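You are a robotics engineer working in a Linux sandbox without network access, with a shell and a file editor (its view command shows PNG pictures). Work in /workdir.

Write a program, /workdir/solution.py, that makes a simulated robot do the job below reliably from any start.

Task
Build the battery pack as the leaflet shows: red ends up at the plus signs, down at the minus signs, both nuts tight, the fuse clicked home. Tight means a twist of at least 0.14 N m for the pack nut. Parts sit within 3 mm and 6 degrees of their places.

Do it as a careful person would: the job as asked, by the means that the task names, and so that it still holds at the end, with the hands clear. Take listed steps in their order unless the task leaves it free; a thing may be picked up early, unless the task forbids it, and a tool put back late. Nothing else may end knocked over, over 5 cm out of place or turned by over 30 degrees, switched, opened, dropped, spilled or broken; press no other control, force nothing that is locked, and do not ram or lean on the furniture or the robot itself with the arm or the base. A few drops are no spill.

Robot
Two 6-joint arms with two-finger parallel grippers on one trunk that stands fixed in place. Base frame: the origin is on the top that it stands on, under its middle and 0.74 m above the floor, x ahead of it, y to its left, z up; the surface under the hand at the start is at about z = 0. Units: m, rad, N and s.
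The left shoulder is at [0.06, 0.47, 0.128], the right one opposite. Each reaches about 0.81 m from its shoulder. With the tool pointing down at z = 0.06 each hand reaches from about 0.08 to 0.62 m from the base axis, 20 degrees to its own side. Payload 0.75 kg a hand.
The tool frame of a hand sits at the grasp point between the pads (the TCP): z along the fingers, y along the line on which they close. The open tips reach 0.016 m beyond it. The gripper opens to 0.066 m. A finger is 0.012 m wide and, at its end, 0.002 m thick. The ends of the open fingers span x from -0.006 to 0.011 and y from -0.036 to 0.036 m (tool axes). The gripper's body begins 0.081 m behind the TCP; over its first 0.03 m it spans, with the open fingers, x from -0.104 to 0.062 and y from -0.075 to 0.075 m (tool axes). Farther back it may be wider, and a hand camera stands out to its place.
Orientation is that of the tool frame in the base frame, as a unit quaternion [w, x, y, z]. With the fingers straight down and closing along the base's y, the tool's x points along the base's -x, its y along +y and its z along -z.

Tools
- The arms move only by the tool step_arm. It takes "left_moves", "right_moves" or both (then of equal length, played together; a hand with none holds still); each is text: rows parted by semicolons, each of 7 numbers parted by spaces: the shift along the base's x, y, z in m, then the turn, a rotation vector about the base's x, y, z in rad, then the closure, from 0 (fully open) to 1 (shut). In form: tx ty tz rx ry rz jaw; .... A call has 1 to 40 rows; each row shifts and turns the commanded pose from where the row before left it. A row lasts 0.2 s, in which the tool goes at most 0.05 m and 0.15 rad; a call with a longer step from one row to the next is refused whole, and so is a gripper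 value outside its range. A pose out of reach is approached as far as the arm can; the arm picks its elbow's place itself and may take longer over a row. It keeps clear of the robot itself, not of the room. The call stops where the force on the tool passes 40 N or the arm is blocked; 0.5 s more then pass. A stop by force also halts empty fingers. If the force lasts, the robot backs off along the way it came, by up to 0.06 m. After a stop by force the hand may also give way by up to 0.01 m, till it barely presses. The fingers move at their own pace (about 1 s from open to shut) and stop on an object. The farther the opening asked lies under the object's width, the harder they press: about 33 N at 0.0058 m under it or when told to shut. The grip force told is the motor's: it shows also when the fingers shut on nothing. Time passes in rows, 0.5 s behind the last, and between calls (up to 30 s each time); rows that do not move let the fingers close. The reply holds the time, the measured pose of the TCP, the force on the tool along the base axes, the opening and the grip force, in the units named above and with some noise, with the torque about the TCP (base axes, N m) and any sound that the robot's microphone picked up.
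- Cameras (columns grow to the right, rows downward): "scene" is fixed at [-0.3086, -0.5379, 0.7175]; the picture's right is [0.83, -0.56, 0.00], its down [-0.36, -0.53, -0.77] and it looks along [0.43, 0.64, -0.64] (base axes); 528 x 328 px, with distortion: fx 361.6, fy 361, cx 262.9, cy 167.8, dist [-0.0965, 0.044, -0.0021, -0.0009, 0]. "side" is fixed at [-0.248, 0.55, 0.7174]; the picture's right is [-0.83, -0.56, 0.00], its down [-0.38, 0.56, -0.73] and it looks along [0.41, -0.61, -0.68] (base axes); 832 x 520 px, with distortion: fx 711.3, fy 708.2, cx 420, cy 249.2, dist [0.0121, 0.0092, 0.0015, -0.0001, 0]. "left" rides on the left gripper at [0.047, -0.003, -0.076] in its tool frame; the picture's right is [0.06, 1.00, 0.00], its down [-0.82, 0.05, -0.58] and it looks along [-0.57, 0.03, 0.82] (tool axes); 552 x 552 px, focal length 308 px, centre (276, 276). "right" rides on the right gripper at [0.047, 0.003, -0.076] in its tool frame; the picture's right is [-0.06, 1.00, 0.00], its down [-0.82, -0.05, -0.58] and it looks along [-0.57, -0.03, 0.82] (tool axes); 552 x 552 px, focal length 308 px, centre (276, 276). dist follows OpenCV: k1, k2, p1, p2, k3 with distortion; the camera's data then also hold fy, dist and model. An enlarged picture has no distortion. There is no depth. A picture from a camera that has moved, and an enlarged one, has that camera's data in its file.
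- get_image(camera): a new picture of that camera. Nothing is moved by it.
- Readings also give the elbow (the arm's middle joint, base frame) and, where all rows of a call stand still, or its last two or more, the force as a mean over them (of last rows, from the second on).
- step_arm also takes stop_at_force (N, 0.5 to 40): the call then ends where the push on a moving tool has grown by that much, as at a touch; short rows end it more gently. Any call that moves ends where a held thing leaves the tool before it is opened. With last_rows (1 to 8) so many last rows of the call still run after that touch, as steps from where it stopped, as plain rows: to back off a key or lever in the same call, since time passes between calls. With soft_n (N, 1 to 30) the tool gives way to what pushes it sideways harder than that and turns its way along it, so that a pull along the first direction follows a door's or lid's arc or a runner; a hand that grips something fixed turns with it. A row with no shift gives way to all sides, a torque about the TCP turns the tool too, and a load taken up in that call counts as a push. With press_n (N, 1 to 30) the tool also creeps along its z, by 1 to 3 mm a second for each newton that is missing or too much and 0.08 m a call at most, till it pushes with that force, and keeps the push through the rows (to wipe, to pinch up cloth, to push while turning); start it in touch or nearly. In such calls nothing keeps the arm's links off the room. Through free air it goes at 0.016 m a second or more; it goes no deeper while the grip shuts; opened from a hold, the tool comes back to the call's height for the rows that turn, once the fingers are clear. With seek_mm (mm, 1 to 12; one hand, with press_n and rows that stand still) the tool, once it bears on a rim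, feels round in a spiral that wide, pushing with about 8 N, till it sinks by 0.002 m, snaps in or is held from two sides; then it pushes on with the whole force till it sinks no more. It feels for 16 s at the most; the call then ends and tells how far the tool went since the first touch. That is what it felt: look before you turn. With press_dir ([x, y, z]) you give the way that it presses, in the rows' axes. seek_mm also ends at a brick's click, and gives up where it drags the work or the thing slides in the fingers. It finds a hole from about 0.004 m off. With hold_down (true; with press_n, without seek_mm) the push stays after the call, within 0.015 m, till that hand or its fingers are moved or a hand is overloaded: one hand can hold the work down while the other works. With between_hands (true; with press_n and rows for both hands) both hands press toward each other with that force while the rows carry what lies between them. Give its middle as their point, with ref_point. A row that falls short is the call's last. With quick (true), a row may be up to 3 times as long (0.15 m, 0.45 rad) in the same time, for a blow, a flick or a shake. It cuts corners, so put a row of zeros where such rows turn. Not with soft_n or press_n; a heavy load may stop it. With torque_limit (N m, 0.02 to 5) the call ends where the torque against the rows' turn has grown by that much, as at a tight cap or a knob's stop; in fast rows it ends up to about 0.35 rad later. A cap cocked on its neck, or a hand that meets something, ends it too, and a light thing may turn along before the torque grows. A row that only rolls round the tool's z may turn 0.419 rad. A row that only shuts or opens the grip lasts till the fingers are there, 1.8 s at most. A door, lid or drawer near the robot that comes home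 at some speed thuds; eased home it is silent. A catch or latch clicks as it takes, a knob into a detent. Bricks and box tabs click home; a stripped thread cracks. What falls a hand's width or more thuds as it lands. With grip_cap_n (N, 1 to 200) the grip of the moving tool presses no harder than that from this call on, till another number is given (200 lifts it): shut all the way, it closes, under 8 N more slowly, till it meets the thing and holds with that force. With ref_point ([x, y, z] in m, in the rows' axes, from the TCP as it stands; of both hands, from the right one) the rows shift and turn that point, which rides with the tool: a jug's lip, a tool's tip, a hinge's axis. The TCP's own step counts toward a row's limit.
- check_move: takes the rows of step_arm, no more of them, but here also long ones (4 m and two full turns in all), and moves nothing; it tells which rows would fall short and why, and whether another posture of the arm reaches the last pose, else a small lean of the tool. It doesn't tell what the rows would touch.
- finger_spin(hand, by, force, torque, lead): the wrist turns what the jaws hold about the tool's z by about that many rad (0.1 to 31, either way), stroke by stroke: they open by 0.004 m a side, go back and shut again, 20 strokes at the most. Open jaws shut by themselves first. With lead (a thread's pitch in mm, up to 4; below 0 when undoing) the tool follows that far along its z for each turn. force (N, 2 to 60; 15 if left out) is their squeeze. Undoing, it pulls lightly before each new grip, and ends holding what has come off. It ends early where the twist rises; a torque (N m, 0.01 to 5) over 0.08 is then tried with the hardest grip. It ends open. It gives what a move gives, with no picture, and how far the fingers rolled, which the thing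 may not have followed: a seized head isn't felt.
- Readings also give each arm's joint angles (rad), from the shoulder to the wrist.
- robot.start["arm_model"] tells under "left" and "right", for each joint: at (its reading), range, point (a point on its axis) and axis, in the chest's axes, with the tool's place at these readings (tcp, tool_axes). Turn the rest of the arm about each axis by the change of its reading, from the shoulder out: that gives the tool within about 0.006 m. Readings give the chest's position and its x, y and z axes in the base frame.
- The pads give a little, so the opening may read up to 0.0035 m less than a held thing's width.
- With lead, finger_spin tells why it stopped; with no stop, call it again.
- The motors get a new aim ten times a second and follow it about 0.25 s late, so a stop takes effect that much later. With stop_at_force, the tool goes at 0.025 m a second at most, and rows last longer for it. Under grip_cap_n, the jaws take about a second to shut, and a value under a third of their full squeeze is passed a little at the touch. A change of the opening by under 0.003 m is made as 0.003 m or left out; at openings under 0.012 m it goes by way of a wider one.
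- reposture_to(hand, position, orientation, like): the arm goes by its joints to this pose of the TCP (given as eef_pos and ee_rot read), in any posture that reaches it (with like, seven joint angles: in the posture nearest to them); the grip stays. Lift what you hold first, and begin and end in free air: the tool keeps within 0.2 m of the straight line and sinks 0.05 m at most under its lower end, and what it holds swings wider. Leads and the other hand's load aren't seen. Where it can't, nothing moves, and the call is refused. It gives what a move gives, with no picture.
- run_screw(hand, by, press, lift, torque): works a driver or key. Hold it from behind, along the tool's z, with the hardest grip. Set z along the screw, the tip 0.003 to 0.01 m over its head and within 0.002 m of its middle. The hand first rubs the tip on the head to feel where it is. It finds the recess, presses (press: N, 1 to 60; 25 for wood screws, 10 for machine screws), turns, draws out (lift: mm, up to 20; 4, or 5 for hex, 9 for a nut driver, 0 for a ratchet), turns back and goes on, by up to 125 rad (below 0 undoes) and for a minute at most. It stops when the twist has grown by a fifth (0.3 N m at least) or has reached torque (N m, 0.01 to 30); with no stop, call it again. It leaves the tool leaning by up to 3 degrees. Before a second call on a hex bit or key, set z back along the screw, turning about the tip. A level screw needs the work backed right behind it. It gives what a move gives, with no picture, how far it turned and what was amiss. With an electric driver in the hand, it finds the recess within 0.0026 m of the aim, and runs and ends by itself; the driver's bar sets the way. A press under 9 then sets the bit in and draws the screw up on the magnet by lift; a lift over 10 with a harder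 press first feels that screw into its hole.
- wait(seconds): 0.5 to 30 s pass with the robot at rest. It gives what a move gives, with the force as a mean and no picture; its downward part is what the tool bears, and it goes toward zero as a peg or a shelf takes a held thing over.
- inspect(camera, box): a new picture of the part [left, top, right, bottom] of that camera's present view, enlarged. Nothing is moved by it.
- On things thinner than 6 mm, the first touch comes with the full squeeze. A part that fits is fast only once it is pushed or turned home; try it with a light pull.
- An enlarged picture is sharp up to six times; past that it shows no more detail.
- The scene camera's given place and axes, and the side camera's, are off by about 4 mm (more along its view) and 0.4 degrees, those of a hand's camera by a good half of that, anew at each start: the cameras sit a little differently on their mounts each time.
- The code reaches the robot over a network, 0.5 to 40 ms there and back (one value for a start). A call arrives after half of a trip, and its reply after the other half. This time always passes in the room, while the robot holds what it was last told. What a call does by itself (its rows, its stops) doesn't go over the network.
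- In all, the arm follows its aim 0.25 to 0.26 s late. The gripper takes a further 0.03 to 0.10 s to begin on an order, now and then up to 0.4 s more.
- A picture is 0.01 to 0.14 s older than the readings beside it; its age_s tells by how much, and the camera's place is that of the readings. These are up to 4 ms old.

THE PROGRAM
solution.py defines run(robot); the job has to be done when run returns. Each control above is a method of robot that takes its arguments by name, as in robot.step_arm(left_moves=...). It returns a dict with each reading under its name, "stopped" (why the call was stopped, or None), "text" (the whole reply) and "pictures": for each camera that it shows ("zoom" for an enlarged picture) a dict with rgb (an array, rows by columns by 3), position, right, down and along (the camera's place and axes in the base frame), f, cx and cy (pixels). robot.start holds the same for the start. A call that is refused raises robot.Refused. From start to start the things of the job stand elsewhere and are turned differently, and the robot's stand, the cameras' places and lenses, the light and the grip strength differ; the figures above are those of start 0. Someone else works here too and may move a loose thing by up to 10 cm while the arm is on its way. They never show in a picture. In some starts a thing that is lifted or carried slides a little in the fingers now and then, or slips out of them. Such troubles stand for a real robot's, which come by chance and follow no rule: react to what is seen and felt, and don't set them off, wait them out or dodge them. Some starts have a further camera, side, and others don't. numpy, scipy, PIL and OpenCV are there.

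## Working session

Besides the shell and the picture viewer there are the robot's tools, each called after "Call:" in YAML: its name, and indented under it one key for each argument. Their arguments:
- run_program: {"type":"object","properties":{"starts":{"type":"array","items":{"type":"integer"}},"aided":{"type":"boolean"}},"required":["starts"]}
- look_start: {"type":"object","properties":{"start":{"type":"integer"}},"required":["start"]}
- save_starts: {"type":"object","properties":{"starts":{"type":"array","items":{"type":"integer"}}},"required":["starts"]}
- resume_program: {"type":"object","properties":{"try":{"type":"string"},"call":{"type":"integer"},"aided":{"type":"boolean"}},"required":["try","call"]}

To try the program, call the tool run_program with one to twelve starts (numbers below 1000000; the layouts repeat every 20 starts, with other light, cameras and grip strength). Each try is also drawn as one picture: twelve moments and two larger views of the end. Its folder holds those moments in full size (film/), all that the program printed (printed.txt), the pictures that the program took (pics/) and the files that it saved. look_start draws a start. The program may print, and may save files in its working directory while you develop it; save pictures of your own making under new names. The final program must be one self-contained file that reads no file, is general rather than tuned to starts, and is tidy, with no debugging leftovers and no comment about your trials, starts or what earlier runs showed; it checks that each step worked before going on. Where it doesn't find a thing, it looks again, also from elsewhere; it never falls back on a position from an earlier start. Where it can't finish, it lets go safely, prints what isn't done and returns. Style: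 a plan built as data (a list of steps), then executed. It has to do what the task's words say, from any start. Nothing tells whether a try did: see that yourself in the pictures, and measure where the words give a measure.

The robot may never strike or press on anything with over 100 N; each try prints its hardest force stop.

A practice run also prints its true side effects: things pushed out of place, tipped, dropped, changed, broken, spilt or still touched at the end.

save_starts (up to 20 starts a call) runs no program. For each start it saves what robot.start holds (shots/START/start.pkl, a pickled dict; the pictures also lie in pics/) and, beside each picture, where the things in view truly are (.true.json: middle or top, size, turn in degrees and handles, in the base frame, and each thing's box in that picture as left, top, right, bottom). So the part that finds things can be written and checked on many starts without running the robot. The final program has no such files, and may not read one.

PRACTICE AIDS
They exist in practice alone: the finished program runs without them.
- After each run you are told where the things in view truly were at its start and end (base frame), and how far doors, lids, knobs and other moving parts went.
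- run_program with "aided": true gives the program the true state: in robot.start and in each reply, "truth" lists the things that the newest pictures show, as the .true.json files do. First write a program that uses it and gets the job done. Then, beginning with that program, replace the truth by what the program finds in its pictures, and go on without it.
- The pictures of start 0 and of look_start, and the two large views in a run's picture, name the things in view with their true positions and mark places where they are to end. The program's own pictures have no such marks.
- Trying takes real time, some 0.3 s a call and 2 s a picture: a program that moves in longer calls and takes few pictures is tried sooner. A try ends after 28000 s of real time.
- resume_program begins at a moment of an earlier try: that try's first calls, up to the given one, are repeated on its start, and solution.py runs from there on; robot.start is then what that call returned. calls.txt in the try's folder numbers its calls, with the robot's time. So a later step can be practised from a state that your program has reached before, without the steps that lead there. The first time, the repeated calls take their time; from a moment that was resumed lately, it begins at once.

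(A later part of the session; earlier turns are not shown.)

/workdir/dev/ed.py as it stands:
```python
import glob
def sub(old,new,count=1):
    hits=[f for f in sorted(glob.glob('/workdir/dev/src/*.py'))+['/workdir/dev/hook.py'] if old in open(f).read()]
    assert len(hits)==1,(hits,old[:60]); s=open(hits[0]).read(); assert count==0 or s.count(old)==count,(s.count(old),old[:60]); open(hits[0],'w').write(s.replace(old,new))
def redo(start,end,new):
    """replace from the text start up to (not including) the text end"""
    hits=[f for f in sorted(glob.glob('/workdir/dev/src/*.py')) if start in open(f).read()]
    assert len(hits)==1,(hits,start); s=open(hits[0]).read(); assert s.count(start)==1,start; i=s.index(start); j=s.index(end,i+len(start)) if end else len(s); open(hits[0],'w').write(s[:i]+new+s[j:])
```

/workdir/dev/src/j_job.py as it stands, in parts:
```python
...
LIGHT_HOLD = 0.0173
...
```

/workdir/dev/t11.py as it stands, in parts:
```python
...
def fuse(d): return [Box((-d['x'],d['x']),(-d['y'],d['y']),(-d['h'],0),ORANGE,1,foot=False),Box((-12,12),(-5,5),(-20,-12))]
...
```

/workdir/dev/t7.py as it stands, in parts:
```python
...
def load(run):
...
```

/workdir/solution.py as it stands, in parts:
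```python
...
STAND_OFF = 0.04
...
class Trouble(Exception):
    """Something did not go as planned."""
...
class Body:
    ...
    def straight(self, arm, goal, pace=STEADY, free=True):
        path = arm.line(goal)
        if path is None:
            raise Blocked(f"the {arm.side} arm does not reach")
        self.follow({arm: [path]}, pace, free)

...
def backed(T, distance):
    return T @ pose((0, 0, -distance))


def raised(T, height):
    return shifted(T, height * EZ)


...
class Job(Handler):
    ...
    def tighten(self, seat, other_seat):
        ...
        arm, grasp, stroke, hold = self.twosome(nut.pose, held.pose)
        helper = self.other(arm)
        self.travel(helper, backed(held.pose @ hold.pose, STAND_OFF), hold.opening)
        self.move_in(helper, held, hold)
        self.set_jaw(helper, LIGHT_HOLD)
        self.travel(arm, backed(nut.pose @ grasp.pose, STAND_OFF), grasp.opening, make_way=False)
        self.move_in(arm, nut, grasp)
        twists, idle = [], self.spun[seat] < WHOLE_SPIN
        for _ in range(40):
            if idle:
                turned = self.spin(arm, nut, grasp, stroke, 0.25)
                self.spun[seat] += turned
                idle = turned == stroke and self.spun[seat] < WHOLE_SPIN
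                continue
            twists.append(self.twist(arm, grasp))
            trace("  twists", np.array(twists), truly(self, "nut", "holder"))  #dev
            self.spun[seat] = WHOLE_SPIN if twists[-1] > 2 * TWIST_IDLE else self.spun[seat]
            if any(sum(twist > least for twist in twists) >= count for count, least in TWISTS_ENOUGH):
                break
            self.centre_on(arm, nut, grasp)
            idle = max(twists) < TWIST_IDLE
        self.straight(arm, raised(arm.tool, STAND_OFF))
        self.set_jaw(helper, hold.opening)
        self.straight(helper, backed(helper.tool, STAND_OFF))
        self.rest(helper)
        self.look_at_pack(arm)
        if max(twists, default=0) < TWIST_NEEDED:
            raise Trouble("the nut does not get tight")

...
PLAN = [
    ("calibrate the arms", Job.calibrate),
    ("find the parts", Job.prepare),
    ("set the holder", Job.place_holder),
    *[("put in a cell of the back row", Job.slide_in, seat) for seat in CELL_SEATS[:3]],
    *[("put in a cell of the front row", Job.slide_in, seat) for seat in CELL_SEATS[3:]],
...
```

```bash
cd /workdir/dev; sed -n 75,170p src/i_hands.py; cat hook.py
```

```text
        def between_hands(grasp, width):
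            return Hand.at(held.width).shape.distance(apply(grip @ grasp.pose, Hand.at(width).skin)).min()

        rooms = {grasp: between_hands(grasp, grasp.opening) for grasp in thing.kind.grasps
                 if (self.holder.pose @ seat.pose @ grasp.pose)[2, 2] < -0.97 and between_hands(grasp, grasp.width) > 0}
        ample = 0.014 if thing.kind.wide else 0.003
        grasps = [grasp for grasp, room in rooms.items() if room > np.clip(max(rooms.values()) - 0.0007, 0.0005, ample)]
        for grasp in grasps[::max(1, len(grasps) // 8)]:
            for x, z, heading, pitch, roll in itertools.product((0.13, 0.19, 0.25), (0.17, 0.21), (-90, -65, -115),
                                                                (90, 60, 45), range(0, 360, 45)):
                tool = looking(taker, (x, 0.02, z), heading, pitch) @ flat(0, 0, 0, roll * DEG)
                offered = tool @ inv(grasp.pose) @ inv(grip)
                mine = giver.chain.solve(offered)
                theirs = None if mine is None else taker.chain.solve(backed(tool, STAND_OFF / 2))
                if theirs is not None:
                    cost = giver.chain.strain(mine) + taker.chain.strain(theirs) + 5 * z + grasp.cost \
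                        + 0.12 * np.sum(np.abs(np.r_[mine[[3, 5]], theirs[[3, 5]]]))
                    ways.append((cost + self.whim(), offered, grasp, tool))
        for cost, offered, grasp, tool in sorted(ways, key=lambda way: way[0])[:200]:
            if all(arm.chain.solve(backed(T, back)) is not None
                   and self.room(arm, backed(T, back), grasp.opening, [thing]) > TRAVEL_ROOM
                   for arm, T in ((giver, offered), (taker, tool)) for back in (0, STAND_OFF)) \
                    and self.placements(taker, thing, grasp, inv(grasp.pose), seat):
                yield cost, offered, grasp

    def move_in(self, arm, thing, grasp):
        """From its stand-off, look at a thing and bring the open fingers round it."""
        for _ in range(3):
            before = thing.pose
            self.sight(arm, thing, spread=OFFERED if self.other(arm).load is thing else None)
            if norm(gap_between(before @ grasp.pose, thing.pose @ grasp.pose)[:3]) < 0.006:
                break
            self.straight(arm, backed(thing.pose @ grasp.pose, grasp.stand_off))
        goal = thing.pose @ grasp.pose
        tips, slack = (0, 0, TIP), within((1, 1, 1.2), (1, 1, 1.5))
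        self.straight(arm, backed(goal, grasp.depth + 0.006))
        self.settle(arm, backed(goal, grasp.depth + 0.005), tips, 1.3 * slack, 3)
        self.straight(arm, backed(goal, 0.002), SLOW, free=False)
        for _ in range(3):
            if norm(self.steer(arm, goal, tips, slack, free=False) / slack) < 1.6:
                break

    def close_on(self, arm, thing, grasp):
        self.move_in(arm, thing, grasp)
        self.set_jaw(arm, 0)
        trace("  closed on", str(thing), arm.side, arm.width, gap_between(arm.tool, thing.pose @ grasp.pose) * np.repeat([1e3, 57.3], 3))  #dev
        if not self.holds(arm, grasp):
            self.missed.append(thing.pose @ grasp.pose)
            self.scene.misses += [(thing.kind, thing.pose[:2, 3])] * bool(arm.width < 0.003)
            self.set_jaw(arm, grasp.opening)
            self.straight(arm, backed(arm.tool, grasp.stand_off))
            thing.sure = self.other(arm).load is thing
            raise Trouble(f"the fingers missed the {thing}")
        arm.load, arm.grasp, arm.grip = thing, grasp, inv(arm.tool) @ thing.pose
        arm.grip[1, 3] = inv(grasp.pose)[1, 3]

    def holds(self, arm, grasp):
        return grasp.width - 0.004 < arm.width < grasp.widest

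    def let_go(self, arm, opening):
        """Open the fingers; where they meet something on the way, they stop pressing on it."""
        arm.load = None
        self.set_jaw(arm, opening)
        if arm.width < opening - 0.004:
            self.set_jaw(arm, arm.width)

    def get_clear(self, arm):
        """Where a hand with its load is hemmed in, take it up and out by the way with the most room."""
        def room(step):
            return min(TRAVEL_ROOM, self.room_to_carry(arm, shifted(arm.tool, step)))

        steps = [0.08 * EZ] + [0.03 * (EZ + spin @ EX) for spin in around(8)]
        steps = [step for step in steps if arm.line(shifted(arm.tool, step))]
        if steps and room(np.zeros(3)) < TRAVEL_ROOM:
            step = max(steps, key=lambda step: sum(room(share * step) for share in np.linspace(0.125, 1, 8)))
            trace("  get clear", step / MM, room(np.zeros(3)), room(step))  #dev
            self.straight(arm, shifted(arm.tool, step))

    def pick(self, thing, arm, grasp):
        trace("pick", str(thing), arm.side, thing.pose[:3, 3] / MM, "yaw", yaw_of(thing.pose @ grasp.pose) / DEG)  #dev
        self.travel(arm, backed(thing.pose @ grasp.pose, grasp.stand_off), grasp.opening)
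        self.close_on(arm, thing, grasp)
        self.straight(arm, raised(arm.tool, 0.03))
        if thing.fallen:
            self.get_clear(arm)

    def tell_ends(self, arm, thing, grasp):
        """See from its face which way round a flat part is, as its back does not tell; returns the grasp then at hand."""
        view, tool = self.view(arm, thing.corners), thing.pose @ grasp.pose
        found = best_of(refine(view, thing.shape, [thing.pose @ flat(0, 0, 0, turn + off * DEG) for off in (0, -4, 4)],
                               0.012, OFFERED, thing.pose[:3, :3]) for turn in (0, np.pi))
        trace("  ends", found.share, found.count, gap_between(thing.pose, found.pose) * np.repeat([1e3, 57.3], 3))  #dev
        keep("ends", view, [(thing.shape, found.pose)])  #dev
        if found.merit > SEEN:
            self.note_sighting(thing, found)
        scale = within((1, 1, 1), (1, 1, 1))


# ---- dev harness
import pickle, time
np.set_printoptions(precision=2, suppress=True, linewidth=200)
_LOG = dict(calls=[], views=[], t=0, n=0)
def trace(*a):
    with open('trace.txt', 'a') as f: print(f"[{_LOG['n']:3d} {_LOG['t']:5.0f}]", *[round(float(x), 3) if isinstance(x, (float, np.floating)) else x for x in a], file=f)
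def keep(label, view, items, **more):
    ok = cv2.imencode('.jpg', view.rgb.astype(np.uint8)[:, :, ::-1], [cv2.IMWRITE_JPEG_QUALITY, 93, cv2.IMWRITE_JPEG_SAMPLING_FACTOR, cv2.IMWRITE_JPEG_SAMPLING_FACTOR_444])[1].tobytes()
    _LOG['views'].append(dict(label=label, n=_LOG['n'], rgb=ok, f=view.f, cx=view.centre[0] + .5, cy=view.centre[1] + .5, camera=view.camera,
        items=[(T, [a for a in find_edges(view, s, T, 2)]) for s, T in items], cover=[T for _, T in view.cover], width=getattr(view, 'width', .066), **more))
class _Proxy:
    def __init__(s, r): s._r = r; s.start = r.start; s.Refused = r.Refused; s.truth = r.start.get('truth')
    def __getattr__(s, name):
        def f(**k):
            t0 = time.time(); r = getattr(s._r, name)(**k); _LOG.setdefault('real', []).append(time.time() - t0); _LOG['n'] += 1; _LOG['t'] = r.get('time', _LOG['t'])
            if r.get('truth'): s.truth = r['truth']
            _LOG['calls'].append(dict(name=name, args=k, reply={a: b for a, b in r.items() if a != 'pictures'}))
            extra = [l for l in r['text'].split('\n') if not l.startswith(('time', 'left_', 'right_', 'left joints', 'right joints', 'chest'))]
            if name not in ('get_image', 'inspect') and (extra or r['stopped']): trace('   >>', name, r['stopped'], extra)
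            return r
        return f
_run = run
def run(robot):
    t0 = time.time()
    try: _run(_Proxy(robot))
    finally:
        pickle.dump(_LOG, open('log.pkl', 'wb')); trace('real', time.time() - t0, 'cpu', time.process_time())
def truth(robot, name):
    return [t for t in robot.truth if t['name'] == name]

import io, base64
class _P(pickle.Pickler):
    def persistent_id(s, o):
        if isinstance(o, _Proxy): return 'robot'
        if isinstance(o, Kind) and o in _KINDS: return ('kind', _KINDS.index(o))
        if isinstance(o, Seat) and o in NUT_SEATS: return ('seat', NUT_SEATS.index(o))
        if isinstance(o, Grasp):
            for i, k in enumerate(_KINDS):
                if o in k.grasps: return ('grasp', i, k.grasps.index(o))
        if isinstance(o, type) and o.__name__ in globals() and globals()[o.__name__] is o and o.__module__ == Kind.__module__: return ('class', o.__name__)
    def reducer_override(s, o):
        if type(o).__module__ == Kind.__module__ and not isinstance(o, type) and hasattr(o, '__dict__') and not callable(o): return (object.__new__, (type(o),), o.__dict__)
        return NotImplemented
_KINDS = [*WHITE_THINGS, HOLDER, *LOOSE]
def checkpoint(job, number, words):
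    trace('==== step', number, words)
    reply, job.reply = job.reply, None; f = io.BytesIO(); _P(f).dump((job, number)); job.reply = reply
    _LOG.setdefault('states', {})[number] = (_LOG['n'], f.getvalue())
    pickle.dump(_LOG, open('log.pkl', 'wb'))
def load_state(data, robot):
    class U(pickle.Unpickler):
        def persistent_load(s, p): return robot if p == 'robot' else NUT_SEATS[p[1]] if p[0] == 'seat' else globals()[p[1]] if p[0] == 'class' else _KINDS[p[1]] if p[0] == 'kind' else _KINDS[p[1]].grasps[p[2]]
    return U(io.BytesIO(data)).load()
def resumed(robot):
    if RESUME is None: return Job(robot), 0
    n, data, later, _ = min(RESUME, key=lambda r: abs(r[3] - robot.start['time']))
    _LOG['n'] = n; job, number = load_state(base64.b64decode(data), robot); job.reply = robot.start
    job.__dict__.setdefault('clicked', False)
    if later:
        for arm in job.arms: arm.load = None; arm.note(robot.start); arm.resync(); arm.jaw = float(np.clip(1 - arm.width / OPENING, 0, 1))
    return job, number

def say(job, arm, *w):
    r = job.reply; trace('  ', *w, 'F', r[arm.side + '_force'], 'w', arm.width, 'tip', apply(inv(job.holder.pose) @ arm.tool, (0, 0, TIP)) / MM, 'lean', arm.tool[:2, 2] / DEG, 'lag', (arm.aimed - arm.read) / DEG)
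def truly(job, *names): return [(t['name'][-6:], [round(1000 * c) for c in t['centre']], t['yaw'], t['tilt']) for t in job.robot.truth or () if any(n in t['name'] for n in names)]
def log_lag(arm, before, ways):
    _LOG.setdefault('lags', []).append(dict(n=_LOG['n'], side=arm.side, before=before, ways=ways, read=arm.read.copy(), joints=arm.joints, aimed=arm.aimed.copy(), aim=arm.aim.copy(), bias=arm.bias.copy(), lead=arm.lead(arm.joints, ways)))
```

```bash
cd /workdir/dev; cat > t114.py <<'E'
# helper's width and grasp force during tightening
import pickle,sys,glob,numpy as np
for d in sorted(sum((glob.glob('/workdir/runs/'+a+'*') for a in sys.argv[1:]),[])):
    try: L=pickle.load(open(d+'/log.pkl','rb'))
    except Exception: continue
    st={k:v[0] for k,v in L['states'].items()}
    out=[]
    for s in (15,16):
        if s not in st or s+1 not in st: continue
        calls=L['calls'][st[s]:st[s+1]]
        # find helper: last jaw command = LIGHT_HOLD without rolling
        jaw={}; rec={'left':[],'right':[]}
        for c in calls:
            if c['name']!='step_arm': continue
            a=c['args']; moved=[k[:-6] for k in a if k.endswith('_moves')]
            for side in moved: jaw[side]=float(a[side+'_moves'].split()[-1])
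            for side in rec:
                if side not in moved and abs(jaw.get(side,0)-(1-0.0173/0.066))<2e-3: rec[side].append((c['reply'][side+'_gripper_width'],c['reply'][side+'_grasp_force']))
        for side,r in rec.items():
            if len(r)>5:
                r=np.array(r); out.append(f"{side[0]} n{len(r)} w {r[:,0].min()*1e3:.1f}/{np.median(r[:,0])*1e3:.1f}/{r[:,0].max()*1e3:.1f} F {r[:,1].min():.1f}/{np.median(r[:,1]):.1f}")
    print(d[14:],' | '.join(out)); del L
E
python t114.py 040 041 044
```

```text
040_start300 l n71 w 19.0/19.0/19.0 F 11.6/12.1 | r n94 w 19.0/19.2/19.2 F 14.0/14.8
040_start301 r n112 w 19.5/19.5/19.5 F 7.1/7.8 | l n83 w 18.9/19.2/19.2 F 7.9/8.8
040_start302 r n69 w 19.1/19.1/19.1 F 8.1/9.0 | l n93 w 18.9/18.9/18.9 F 8.5/9.3
040_start304 
040_start305 r n76 w 18.7/18.7/18.7 F 11.6/12.6 | l n80 w 19.1/19.1/19.1 F 13.8/14.5
040_start306 l n88 w 19.1/19.1/19.1 F 11.4/11.9 | r n110 w 19.1/19.1/19.1 F 8.7/9.3
040_start308 l n119 w 18.9/18.9/18.9 F 11.3/12.0 | r n86 w 19.1/19.1/19.1 F 13.7/14.3
040_start310 r n99 w 19.1/19.1/19.1 F 6.1/6.9 | l n107 w 19.1/19.1/19.1 F 7.5/8.8
040_start311 l n109 w 19.0/19.0/19.0 F 11.0/11.7 | r n92 w 19.0/19.0/19.0 F 10.8/11.9
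040_start313 l n71 w 19.5/19.5/19.5 F 8.9/9.5 | r n91 w 19.1/19.1/19.1 F 8.5/9.1
040_start317 l n115 w 19.1/19.1/19.1 F 8.6/9.7 | r n93 w 19.1/19.1/19.1 F 11.2/12.2
040_start318 r n78 w 19.0/19.0/19.0 F 8.6/9.6 | l n98 w 18.9/18.9/18.9 F 11.3/12.0
041_start400 l n97 w 18.9/18.9/18.9 F 11.0/12.0 | r n93 w 19.1/19.2/19.2 F 14.0/14.7
041_start403 r n126 w 19.2/19.2/19.2 F 11.0/12.0 | l n102 w 19.2/19.2/19.2 F 12.6/14.5
041_start404 r n88 w 19.2/19.2/19.2 F 8.9/9.4 | l n93 w 19.2/19.2/19.2 F 8.5/9.4
041_start407 r n76 w 19.2/19.2/19.2 F 11.6/12.4 | l n98 w 19.1/19.2/19.2 F 11.0/11.8
041_start409 r n94 w 19.0/19.0/19.0 F 8.9/9.6 | l n99 w 19.2/19.2/19.2 F 11.6/12.5
041_start412 r n94 w 19.0/19.0/19.0 F 10.9/11.7 | l n80 w 18.9/19.0/19.0 F 10.7/11.6
041_start414 r n103 w 19.3/19.3/19.3 F 7.3/8.0 | l n108 w 18.9/19.1/19.1 F 7.7/8.6
041_start415 r n66 w 19.0/19.0/19.0 F 14.3/14.9 | l n90 w 19.0/19.0/19.0 F 14.3/15.1
041_start416 r n101 w 19.1/19.1/19.1 F 8.9/9.5 | l n99 w 19.1/19.1/19.1 F 8.1/9.0
041_start418 r n102 w 19.2/19.2/19.2 F 11.0/12.1 | l n97 w 19.0/19.0/19.0 F 12.2/13.6
041_start419 r n91 w 18.9/19.2/19.2 F 14.4/15.1 | l n86 w 18.9/19.2/19.2 F 13.7/14.6
041_start426 l n84 w 19.0/19.0/19.1 F 8.1/8.9 | r n79 w 19.0/19.0/19.0 F 10.9/11.8
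044_start600 l n131 w 16.3/16.3/19.5 F 0.0/0.1 | r n77 w 18.9/18.9/19.2 F 7.7/8.6
044_start603 r n59 w 19.2/19.2/19.2 F 11.4/12.1 | l n97 w 19.0/19.0/19.0 F 8.2/9.2
044_start605 r n122 w 19.1/19.1/19.1 F 8.8/9.4 | l n76 w 19.1/19.1/19.1 F 10.8/11.5
044_start606 l n75 w 18.9/18.9/19.2 F 11.0/12.1 | l n94 w 19.2/19.2/19.2 F 14.2/15.1
044_start611 r n71 w 19.5/19.5/19.5 F 8.2/8.7 | l n93 w 19.2/19.2/19.5 F 8.3/9.0
044_start615 l n101 w 18.9/18.9/18.9 F 10.7/11.8 | r n114 w 18.9/18.9/18.9 F 11.3/12.1
044_start617 l n83 w 19.0/19.0/19.3 F 8.6/9.4 | r n93 w 19.0/19.3/19.3 F 7.6/8.5
044_start728 l n77 w 19.0/19.0/19.0 F 13.1/13.8 | r n102 w 19.0/19.0/19.0 F 13.4/14.4
```

```bash
cd /workdir/runs/044_start600; awk '/==== step 15/,/==== step 16/' trace.txt | grep -v "steer" | cut -c1-230 | head -70
```

```text
[485   811] ==== step 15 tighten the second nut
[485   811]   twosome 2.0 0.025 right [  79.16   16.58   92.19   -0.25   71.39 -118.61] [ 51.05  15.62 113.79  72.93  51.55  63.94]
[488   823]   sight nut 0.961 73 moved [ 0.21  1.5   1.27 -0.03  0.02 -0.  ] [213.34  27.77  97.61]
[495   835]   sight nut 0.75 57 moved [-0.61 -0.29 -0.32  0.02  0.01  0.  ] [142.73 -51.12  96.03]
[501   846]   sight nut 0.816 62 moved [-0.3  -2.66  0.01  0.05 -0.03  0.  ] [142.43 -53.78  96.03]
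[503   849]   stroke 2.0 None 1.033 [('holder', [178, -13, 47], -131.0, 0), ('ck nut', [212, 26, 90], -70.0, 0), ('ck nut', [143, -52, 90], -31.0, 0)]
[506   856]   sight nut 0.75 54 moved [ 1.95 -3.87 -0.69 -0.   -0.01 -0.  ] [144.38 -57.64  95.34]
[507   857]   stroke 2.0 None 0.339 [('holder', [178, -15, 47], -129.0, 0), ('ck nut', [210, 25, 90], -70.0, 0), ('ck nut', [145, -56, 90], -140.0, 0)]
[510   863]   sight nut 0.829 63 moved [ 0.81 -1.74  0.64  0.02 -0.05  0.  ] [145.19 -59.38  95.97]
[510   863]   stroke 2.0 None 0.974 [('holder', [177, -17, 47], -127.0, 0), ('ck nut', [209, 24, 90], -71.0, 0), ('ck nut', [146, -58, 89], 100.0, 0)]
[513   868]   sight nut 0.711 54 moved [-0.44  0.15 -1.14  0.01  0.01  0.  ] [144.75 -59.23  94.83]
[515   871]   stroke 2.0 None -0.169 [('holder', [177, -17, 47], -128.0, 0), ('ck nut', [209, 25, 90], -71.0, 0), ('ck nut', [146, -58, 89], -14.0, 0)]
[518   877]   sight nut 0.842 64 moved [ 1.48 -2.35  0.77  0.09  0.05  0.  ] [146.24 -61.58  95.6 ]
[519   878]   stroke 2.0 None 0.602 [('holder', [178, -18, 47], -126.0, 0), ('ck nut', [208, 24, 90], -71.0, 0), ('ck nut', [147, -60, 89], -116.0, 0)]
[522   886]   sight nut 0.75 57 moved [ 2.33 -1.02  0.5   0.   -0.02  0.  ] [148.57 -62.6   96.1 ]
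[524   888]   stroke 2.0 None 1.098 [('holder', [179, -19, 47], -125.0, 0), ('ck nut', [208, 24, 90], -71.0, 0), ('ck nut', [149, -61, 89], 130.0, 0)]
[525   891]    >> step_arm stopped in row 8 (right hand): the held thing left the tool; the commanded pose is now the measured one ['stopped in row 8 (right hand): the held thing left the tool; the commanded pose is now the measur
[529   898]   sight nut 0.737 56 moved [  7.52 -14.3   -1.11   0.01  -0.03   0.  ] [156.09 -76.9   94.99]
[531   899]   sight nut 0.671 51 moved [-0.25 -0.3  -0.4  -0.04  0.   -0.  ] [155.84 -77.21  94.59]
[534   904]   stroke 1.46 stopped in row 8 (right hand): the held thing left the tool; the comma -0.412 [('holder', [181, -30, 47], -118.0, 0), ('ck nut', [205, 16, 90], -74.0, 0), ('ck nut', [157, -76, 89], 135.0, 0)]
[536   906]    twist -117.22 lag 0.464 T 0.017 strayed 0.342 0.019 33.1
[537   908]    twist -112.31 lag 0.711 T 0.074 strayed 0.548 0.019 32.8
[538   909]    twist -107.189 lag 0.746 T 0.106 strayed 0.748 0.019 32.4
[539   910]    twist -102.27 lag 0.984 T 0.075 strayed 0.741 0.019 32.7
[540   912]    twist -96.858 lag 0.729 T 0.145 strayed 0.952 0.019 33.3
[541   913]    twist -91.97 lag 0.997 T 0.154 strayed 0.822 0.019 33.0
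[542   914]    twist -86.687 lag 0.871 T 0.056 strayed 0.918 0.019 33.6
[543   916]   twists [0.12] [('holder', [180, -31, 47], -118.0, 0), ('ck nut', [205, 15, 90], -75.0, 0), ('ck nut', [156, -77, 89], 102.0, 0)]
[544   916]   sight nut 0.829 63 moved [-0.12 -1.63  0.07 -0.02 -0.02 -0.  ] [155.72 -78.84  94.66]
[547   920]    twist -116.848 lag 1.011 T 0.125 strayed 0.178 0.019 33.0
[548   921]    twist -111.779 lag 1.099 T 0.095 strayed 0.435 0.019 33.5
[549   922]    twist -106.381 lag 0.857 T 0.125 strayed 1.508 0.019 33.1
[550   924]    twist -101.28 lag 0.912 T 0.125 strayed 1.682 0.019 32.8
[551   925]    twist -96.204 lag 0.993 T 0.145 strayed 1.695 0.019 33.1
[552   926]    twist -90.975 lag 0.92 T 0.085 strayed 1.474 0.019 33.4
[553   928]    twist -85.792 lag 0.894 T 0.075 strayed 0.7 0.019 33.4
[554   929]   twists [0.12 0.13] [('holder', [180, -33, 47], -119.0, 0), ('ck nut', [205, 12, 90], -76.0, 0), ('ck nut', [154, -79, 89], 82.0, 0)]
[555   929]   sight nut 0.776 59 moved [-1.94 -1.44  0.22 -0.01 -0.03 -0.  ] [153.78 -80.28  94.88]
[559   934]    twist -116.155 lag 0.572 T 0.123 strayed 0.468 0.019 33.1
[560   935]    twist -111.391 lag 0.965 T 0.097 strayed 0.582 0.019 33.4
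[561   937]    twist -106.199 lag 0.929 T 0.164 strayed 0.648 0.019 32.9
[562   938]    twist -101.184 lag 1.071 T 0.196 strayed 1.003 0.019 32.6
[563   939]    twist -95.787 lag 0.831 T 0.132 strayed 1.529 0.019 32.8
[564   941]    twist -90.89 lag 1.091 T 0.167 strayed 0.863 0.019 33.2
[565   942]    twist -85.032 lag 0.389 T 0.021 strayed 0.912 0.019 33.2
[566   944]   twists [0.12 0.13 0.17] [('holder', [189, -42, 47], -132.0, 0), ('ck nut', [223, -3, 90], -88.0, 0), ('ck nut', [154, -81, 88], 59.0, 0)]
[567   944]   sight nut 0.697 53 moved [-0.16 -2.1  -0.44  0.02 -0.01  0.  ] [153.62 -82.37  94.44]
[570   948]    twist -116.021 lag 0.684 T 0.125 strayed 0.134 0.019 32.9
[571   949]    twist -110.964 lag 0.784 T 0.125 strayed 0.365 0.019 32.6
[572   950]    twist -105.697 lag 0.674 T 0.135 strayed 0.535 0.019 32.7
[573   952]    twist -100.299 lag 0.433 T 0.094 strayed 0.923 0.019 33.0
[574   953]    twist -95.273 lag 0.564 T 0.044 strayed 1.261 0.019 32.6
[575   954]    twist -90.534 lag 0.98 T 0.096 strayed 2.227 0.019 33.4
[576   956]    twist -85.173 lag 0.777 T 0.107 strayed 2.658 0.019 32.4
[577   958]   twists [0.12 0.13 0.17 0.13] [('holder', [207, -69, 47], -165.0, 0), ('ck nut', [257, -55, 90], -121.0, 0), ('ck nut', [157, -83, 88], 24.0, 0)]
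[578   958]   sight nut 0.789 60 moved [ 2.34 -2.6   0.11  0.02  0.01  0.  ] [155.95 -84.98  94.55]
[581   961]    twist -114.002 lag 0.348 T 0.011 strayed 0.28 0.019 32.9
[582   962]    twist -108.949 lag 0.452 T 0.051 strayed 2.331 0.019 32.8
[583   964]    twist -104.229 lag 0.889 T 0.101 strayed 3.124 0.019 33.3
[584   965]   twists [0.12 0.13 0.17 0.13 0.05] [('holder', [212, -81, 47], -176.0, 0), ('ck nut', [264, -78, 90], -132.0, 0), ('ck nut', [160, -85, 88], 12.0, 0)]
[585   965]   sight nut 0.711 54 moved [ 3.85 -1.03  0.76  0.03 -0.01  0.  ] [159.8  -86.    95.31]
[589   970]    twist -114.465 lag 0.245 T 0.055 strayed 1.569 0.019 33.1
[590   971]    twist -109.483 lag 0.42 T 0.125 strayed 1.279 0.019 32.7
[591   972]    twist -104.487 lag 0.58 T 0.126 strayed 0.479 0.019 33.6
[592   974]    twist -99.403 lag 0.653 T 0.097 strayed 0.342 0.019 33.0
[593   975]    twist -94.09 lag 0.496 T 0.155 strayed 0.368 0.018 32.6
[594   976]    twist -89.306 lag 0.869 T 0.144 strayed 0.369 0.019 33.1
[595   978]    twist -84.081 lag 0.801 T 0.225 strayed 0.351 0.019 33.3
[596   980]   twists [0.12 0.13 0.17 0.13 0.05 0.17] [('holder', [215, -89, 47], 177.0, 0), ('ck nut', [266, -92, 90], -139.0, 0), ('ck nut', [163, -86, 88], -1.0, 0)]
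[597   980]   sight nut 0.789 60 moved [ 2.33 -1.36  0.03  0.02 -0.05  0.  ] [162.13 -87.36  95.34]
```

```bash
cd /workdir/dev; grep -n "STAND_OFF *=\|STAND_OFF," src/*.py | head -3; cat > e34.py <<'E'
from ed import *
sub('''        for _ in range(40):
            if idle:
''','''        for _ in range(40):
            if helper.width < LIGHT_HOLD + 0.0005:
                raise Trouble("the steadying hand has lost its hold")
            if idle:
''')
sub('''        self.straight(helper, backed(helper.tool, STAND_OFF))
''','''        self.straight(helper, raised(helper.tool, 0.03))
''')
E
python e34.py; python build.py final; cd ..; awk 'length>125' solution.py | wc -l; grep -n "trace(\|keep(\|pickle\|#dev\|truly\|say(" solution.py; sed -n 1,30p solution.py
```

```text
src/d_body.py:11:STAND_OFF = 0.04
2381 lines
0
810:            cost = np.sum((error - some @ step) ** 2) + 0.6 * np.trace(some @ (scatter + turning) @ some.T)
import contextlib
import copy
import itertools

import cv2
import numpy as np
from scipy.spatial import ConvexHull
from scipy.spatial.transform import Rotation

MM = 1e-3
DEG = np.pi / 180
EX, EY, EZ = np.eye(3)


# ---------------------------------------------------------------- geometry

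def rot(vector):
    return cv2.Rodrigues(np.array(vector, float))[0]


def rotvec(matrix):
    return Rotation.from_matrix(matrix).as_rotvec()


def pose(position=(0, 0, 0), matrix=np.eye(3)):
    T = np.eye(4)
    T[:3, :3], T[:3, 3] = matrix, position
    return T
```

```bash
cd /workdir; grep -n '#\|"""' solution.py | sed -n 1,200p | cut -c1-150 | head -130; python -m pyflakes solution.py 2>&1 | head
```

```text
15:# ---------------------------------------------------------------- geometry
52:    """The shift and the turn, along the base's axes, that take pose A to pose B."""
57:    """A tolerance, given in mm and degrees."""
62:    """How a frame shifts and turns, along its own axes, when it is turned about each of these lines."""
67:    """How a frame at T shifts and turns, along its own axes, with a nudge of the frame that carries it."""
92:    """The least rotation that takes direction a to direction b."""
105:    """Tool axes with the fingers down and the hand's camera looking along yaw."""
109:# ---------------------------------------------------------------- shapes: their edges, what they hide, their room
111:# A paint is a mix of red, green and blue that is higher on a surface than around it.
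132:    """Rows of point, tangent, inward direction and paint."""
147:    """Edges without a body: they show wherever nothing hides them, and only to an eye that they face squarely enough."""
160:    """A ring of which only the side toward the eye stands out."""
168:    """The convex hull of some corners (mm).
171:    """
212:    """A cylinder along the part's z (mm); ends names the ends whose outline shows."""
274:    """A border round a cylinder, with the paint above it."""
291:    """Pieces in one frame."""
312:        """How far each point is from the shape, at the least."""
324:    """A shape as a piece of another one; unless it is shown, it only hides things and takes room."""
345:# ---------------------------------------------------------------- fitting shapes to pictures
348:    """A picture with its camera's pose; cover lists (shape, pose) of things that may be in the way."""
358:        """The same picture with more things in the way."""
369:        """One where the hue is between first and last, with the least saturation, and zero elsewhere."""
381:        """Pixels to the metre at a point."""
390:        """Which of the points are in the picture and not behind its cover."""
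404:        """The shape's visible edge points: in its own frame, in the picture, outward normals, paints."""
415:        """The share of the shape's edges that this picture would show."""
421:    """How well colour steps (inside less outside; points by tries by rgb) agree with the paints."""
427:    """For each visible edge point, how far out along its normal the edge is seen (pixels), or nan."""
443:    """Slide each guessed pose by up to reach, square to across, to where its edges match; the best come first."""
465:    """A fitted pose, the share and number of edge points that agree, and what they tell (information)."""
484:    """Fit the shape's pose; spread is how far it may be from prior, along (mm) and about (degrees) the axes."""
507:    """Try the fit again from poses tilted by each of these angles, since a steep view tells little of the tilt."""
516:# ---------------------------------------------------------------- the robot's body
542:    """Kinematics of one arm: waist, shoulder, elbow, forearm roll, wrist pitch, wrist roll."""
549:        """The tool's pose, and a point on each joint's axis with that axis."""
568:        """The joint angles for this pose, with the elbow up and the wrist bent forward, or None."""
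583:        """Tells if the forearm keeps its distance from the robot's own leaning trunk."""
588:        """A rough measure of the weight's torque on each joint (N m)."""
596:        """How awkward a posture is: it grows near the ends of the joints' ranges and of the arm's reach."""
602:    """The corners of the three lengths of each finger (mm, tool frame)."""
614:    """A hand at one opening: its shape, what its fingers hide, and its skin with the room that each point needs."""
634:    """The edges of the finger ends that a hand's camera sees against whatever lies behind."""
644:# ---------------------------------------------------------------- moving the arms
648:# A joint trails its aim by its friction, which grows with the weight that it bears, and sags under that weight.
654:# A move that ends farther off than this (in variances) puts the known aim in doubt.
659:    """Something did not go as planned."""
663:    """An arm has no way to where it is wanted."""
672:    """One arm. Its joints trail their aims, so each aim leads its joint; a Kalman filter keeps track of the aim."""
690:        """Refine the joints' readings by the tool's pose, which is told more finely."""
699:        """Take it that the aim just holds the arm where it stands, as it does after a call that the robot steered."""
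719:        """The wrist's roll, counted in the way that tightens a nut."""
723:        """A blank picture from this hand's camera at a tool pose, which tells what would be in sight."""
728:        """How far the aims have to be ahead of joints that move in these ways."""
733:        """Joint angles along the straight way to a pose, or None where it is out of reach."""
746:        """Joint angles along the way up to a height: straight up or, at the end of the reach, by the shoulder alone."""
753:        """Joint angles along the way to other joint angles."""
758:        """One aim for each row, easing in and out, and the way in which each joint moves last."""
781:        """The covariance of where the joints come to rest."""
786:        """Correct what is known of the aim, and of each joint's own bias, by where a move in free air has ended."""
802:        """The step that brings a point of the tool to its place, with few joints moving and fewer turning round."""
816:    """Both arms, and the calls that move them."""
836:        """Play rows (by arm) together; tells why they were stopped, if they were."""
862:        """Move arms along routes (paths of joint angles, one after another); free: they touch nothing at the end."""
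882:        """One short step toward a pose; tells the shift and turn that a point of the tool then still lacks."""
888:        """Correct the pose in free air till a point of the tool is at its place, within slack."""
901:        """Bring the jaws to a width, then turn the hand about its own axis; tells why that was stopped, if it was."""
909:        """Push straight down with each force (N) in turn till a click has been heard, then ease off."""
920:        """A picture from a hand's camera, enlarged to hold the given points."""
941:    """Finds the arms' joint offsets and camera mounts from sightings of the fingers and of one standing thing."""
970:        """Fit all sightings and set the arms; tells the worst misfit, in standard deviations."""
997:# ---------------------------------------------------------------- the parts (mm, each in its own frame)
1003:# Colours as ranges of hue (degrees) with the least saturation.
1074:    """The poses in which a thing rests at a height (mm), at so many turns about the vertical."""
1080:    """A way to hold a thing (mm).
1083:    """
1108:    """Round a rod from its side, at places given as (z, lean)."""
1114:    """Square or leaning, either way round, at places given as (point, closing axis, width); the first is the best."""
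1121:    """What a kind of thing looks like, how it lies and how it is held.
1127:    """
1138:        """A pose turned about the thing's middle, so that it stands or lies level on the nearest of its sides."""
1145:        """This kind with a part fixed to it; a wide part, which covers it, is from then on what it is found by."""
1193:# ---------------------------------------------------------------- finding the things
1197:# The heights of the table, of the holder's sockets and of the pack's top.
1202:    """A thing, where it was last seen (pose), whether it is still taken to be there (sure), and if it may have fallen."""
1230:    """The middles between small bright rings on a level that lie as far apart as the posts, the plainest first (pixels)."""
1243:    """Where on a deck the kind's colours show together, the largest patches first (pixels); without colours, its eyelets."""
1261:    """The share of a small part's body, round its mark, that shows the kind's colour."""
1268:    """The best fit of a shape that lies within reach of one of the guessed poses, square to the axes' z."""
1280:    """The best fit of a kind of thing whose colours show at this pixel.
1283:    """
1302:    """The best fit of the holder anywhere in a picture whose camera's pose is only roughly known."""
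1307:    """Slide the leaflet to where all pictures show its foot against the table, since its ruled lines pass for its sides."""
1317:    """The best fit of a large white thing, tried where the table looks whitest."""
1338:    """What is known of the things on the table.
1342:    """
1355:        """Tells if what is seen at a pose is a part that already sits in the holder."""
1360:        """What may hide a thing in a picture: (shape, pose)."""
1366:        """How far each point is from the table and the things on it."""
1381:        """The best fit of a kind wherever its colours show and no known thing accounts for that: (merit, pose)."""
1404:        """Look for the missing things of a kind; a wanted one that is not where it was last seen may have fallen."""
1418:        """The fit of a fallen thing in a picture from near by, at the nearest spot where it shows."""
1431:# ---------------------------------------------------------------- travelling and looking
1435:# Places to look from, for the left hand (the right one's are mirrored): position, yaw and pitch in degrees.
1455:    """A tool pose with the fingers down, leaning forward by pitch, mirrored for the right hand."""
1462:    """The robot with what it knows of the table: it finds clear ways and looks for things."""
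1470:        """A chance cost that grows with each mishap, so that a step is not tried in the same way again and again."""
1474:        """The spare room round a hand at a tool pose, and round a load given as (thing, grip).
1477:        """
1499:        """Ways to some joint angles: direct, by way of higher places or the arm's resting place, and fingers first."""
1511:        """Take a hand to a pose by a clear way, its empty fingers going to an opening; the other hand makes way."""
1536:        """Take a hand to its resting place; where the other one is in its way, that one goes first."""
1547:        """Pictures from each place that an arm can get to."""
1564:        """Find the arms' true joint angles and cameras from pictures of their fingers and of the holder."""
1595:        """Find all things anew; look from other places too while a wanted kind is not found, or after many mishaps."""
1614:        """Measure from near by where a thing lies."""
1637:        """Bring a hand, with its fingers down, to a place, or back from there on the side of its camera."""
1646:        """See from near by how a thing lies that may have fallen."""
1658:        """Measure how a thing sits in the fingers."""
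1672:# ---------------------------------------------------------------- picking up, handing over and setting down
1675:# Where a part is tried, from the place that is seen, while it does not go in: away from the arm's shoulder and across.
1676:# A soft arm slides outward as it is pressed, so the aim is short.
1681:    """Where a part goes in the holder's frame (mm).
1685:    """
1694:    """The robot as it takes hold of things and brings them to their seats."""
1704:        """The ways to seat a thing that is held like this: (cost, turn about the seat's axis, drop), the best first."""
1720:        """A cost for what the closing fingers would catch beside a thing, and for each like grasp that has missed."""
1727:        """The ways to pick up one of these things: (cost, thing, arm, grasp), the best first."""
1743:        """The ways to pass a thing to the other hand for seating: (cost, giver's tool, taker's grasp), the best first."""
1772:        """From its stand-off, look at a thing and bring the open fingers round it."""
python3.13: No module named pyflakes
```

```bash
cd /workdir/dev; python - <<'E'
f='src/a_geom.py'; s=open(f).read()
head='''"""Builds the battery pack as the leaflet shows: six cells, contact plate, board, two nuts and the fuse.

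The parts are found by fitting their shapes to the pictures of the hands' cameras. PLAN, at the end, lists the steps;
each of them checks its result, and is tried again after a fresh look round where that fails.
"""
'''
assert not s.startswith('"""'); open(f,'w').write(head+s)
E
python build.py final; cp ../solution.py final_045.py; cp -r src src_045; awk 'length>125' ../solution.py | wc -l; head -8 ../solution.py; tail -12 ../solution.py
```

```text
2386 lines
0
"""Builds the battery pack as the leaflet shows: six cells, contact plate, board, two nuts and the fuse.

The parts are found by fitting their shapes to the pictures of the hands' cameras. PLAN, at the end, lists the steps;
each of them checks its result, and is tried again after a fresh look round where that fails.
"""
import contextlib
import copy
import itertools
    ("take the hands away", Job.finish),
]


def run(robot):
    job = Job(robot)
    for number, step in enumerate(PLAN):
        if not job.carry_out(*step):
            job.give_up()
            print("Not done: " + "; ".join(words for words, *_ in PLAN[number:]) + ".")
            return
    print("The pack is built.")
```

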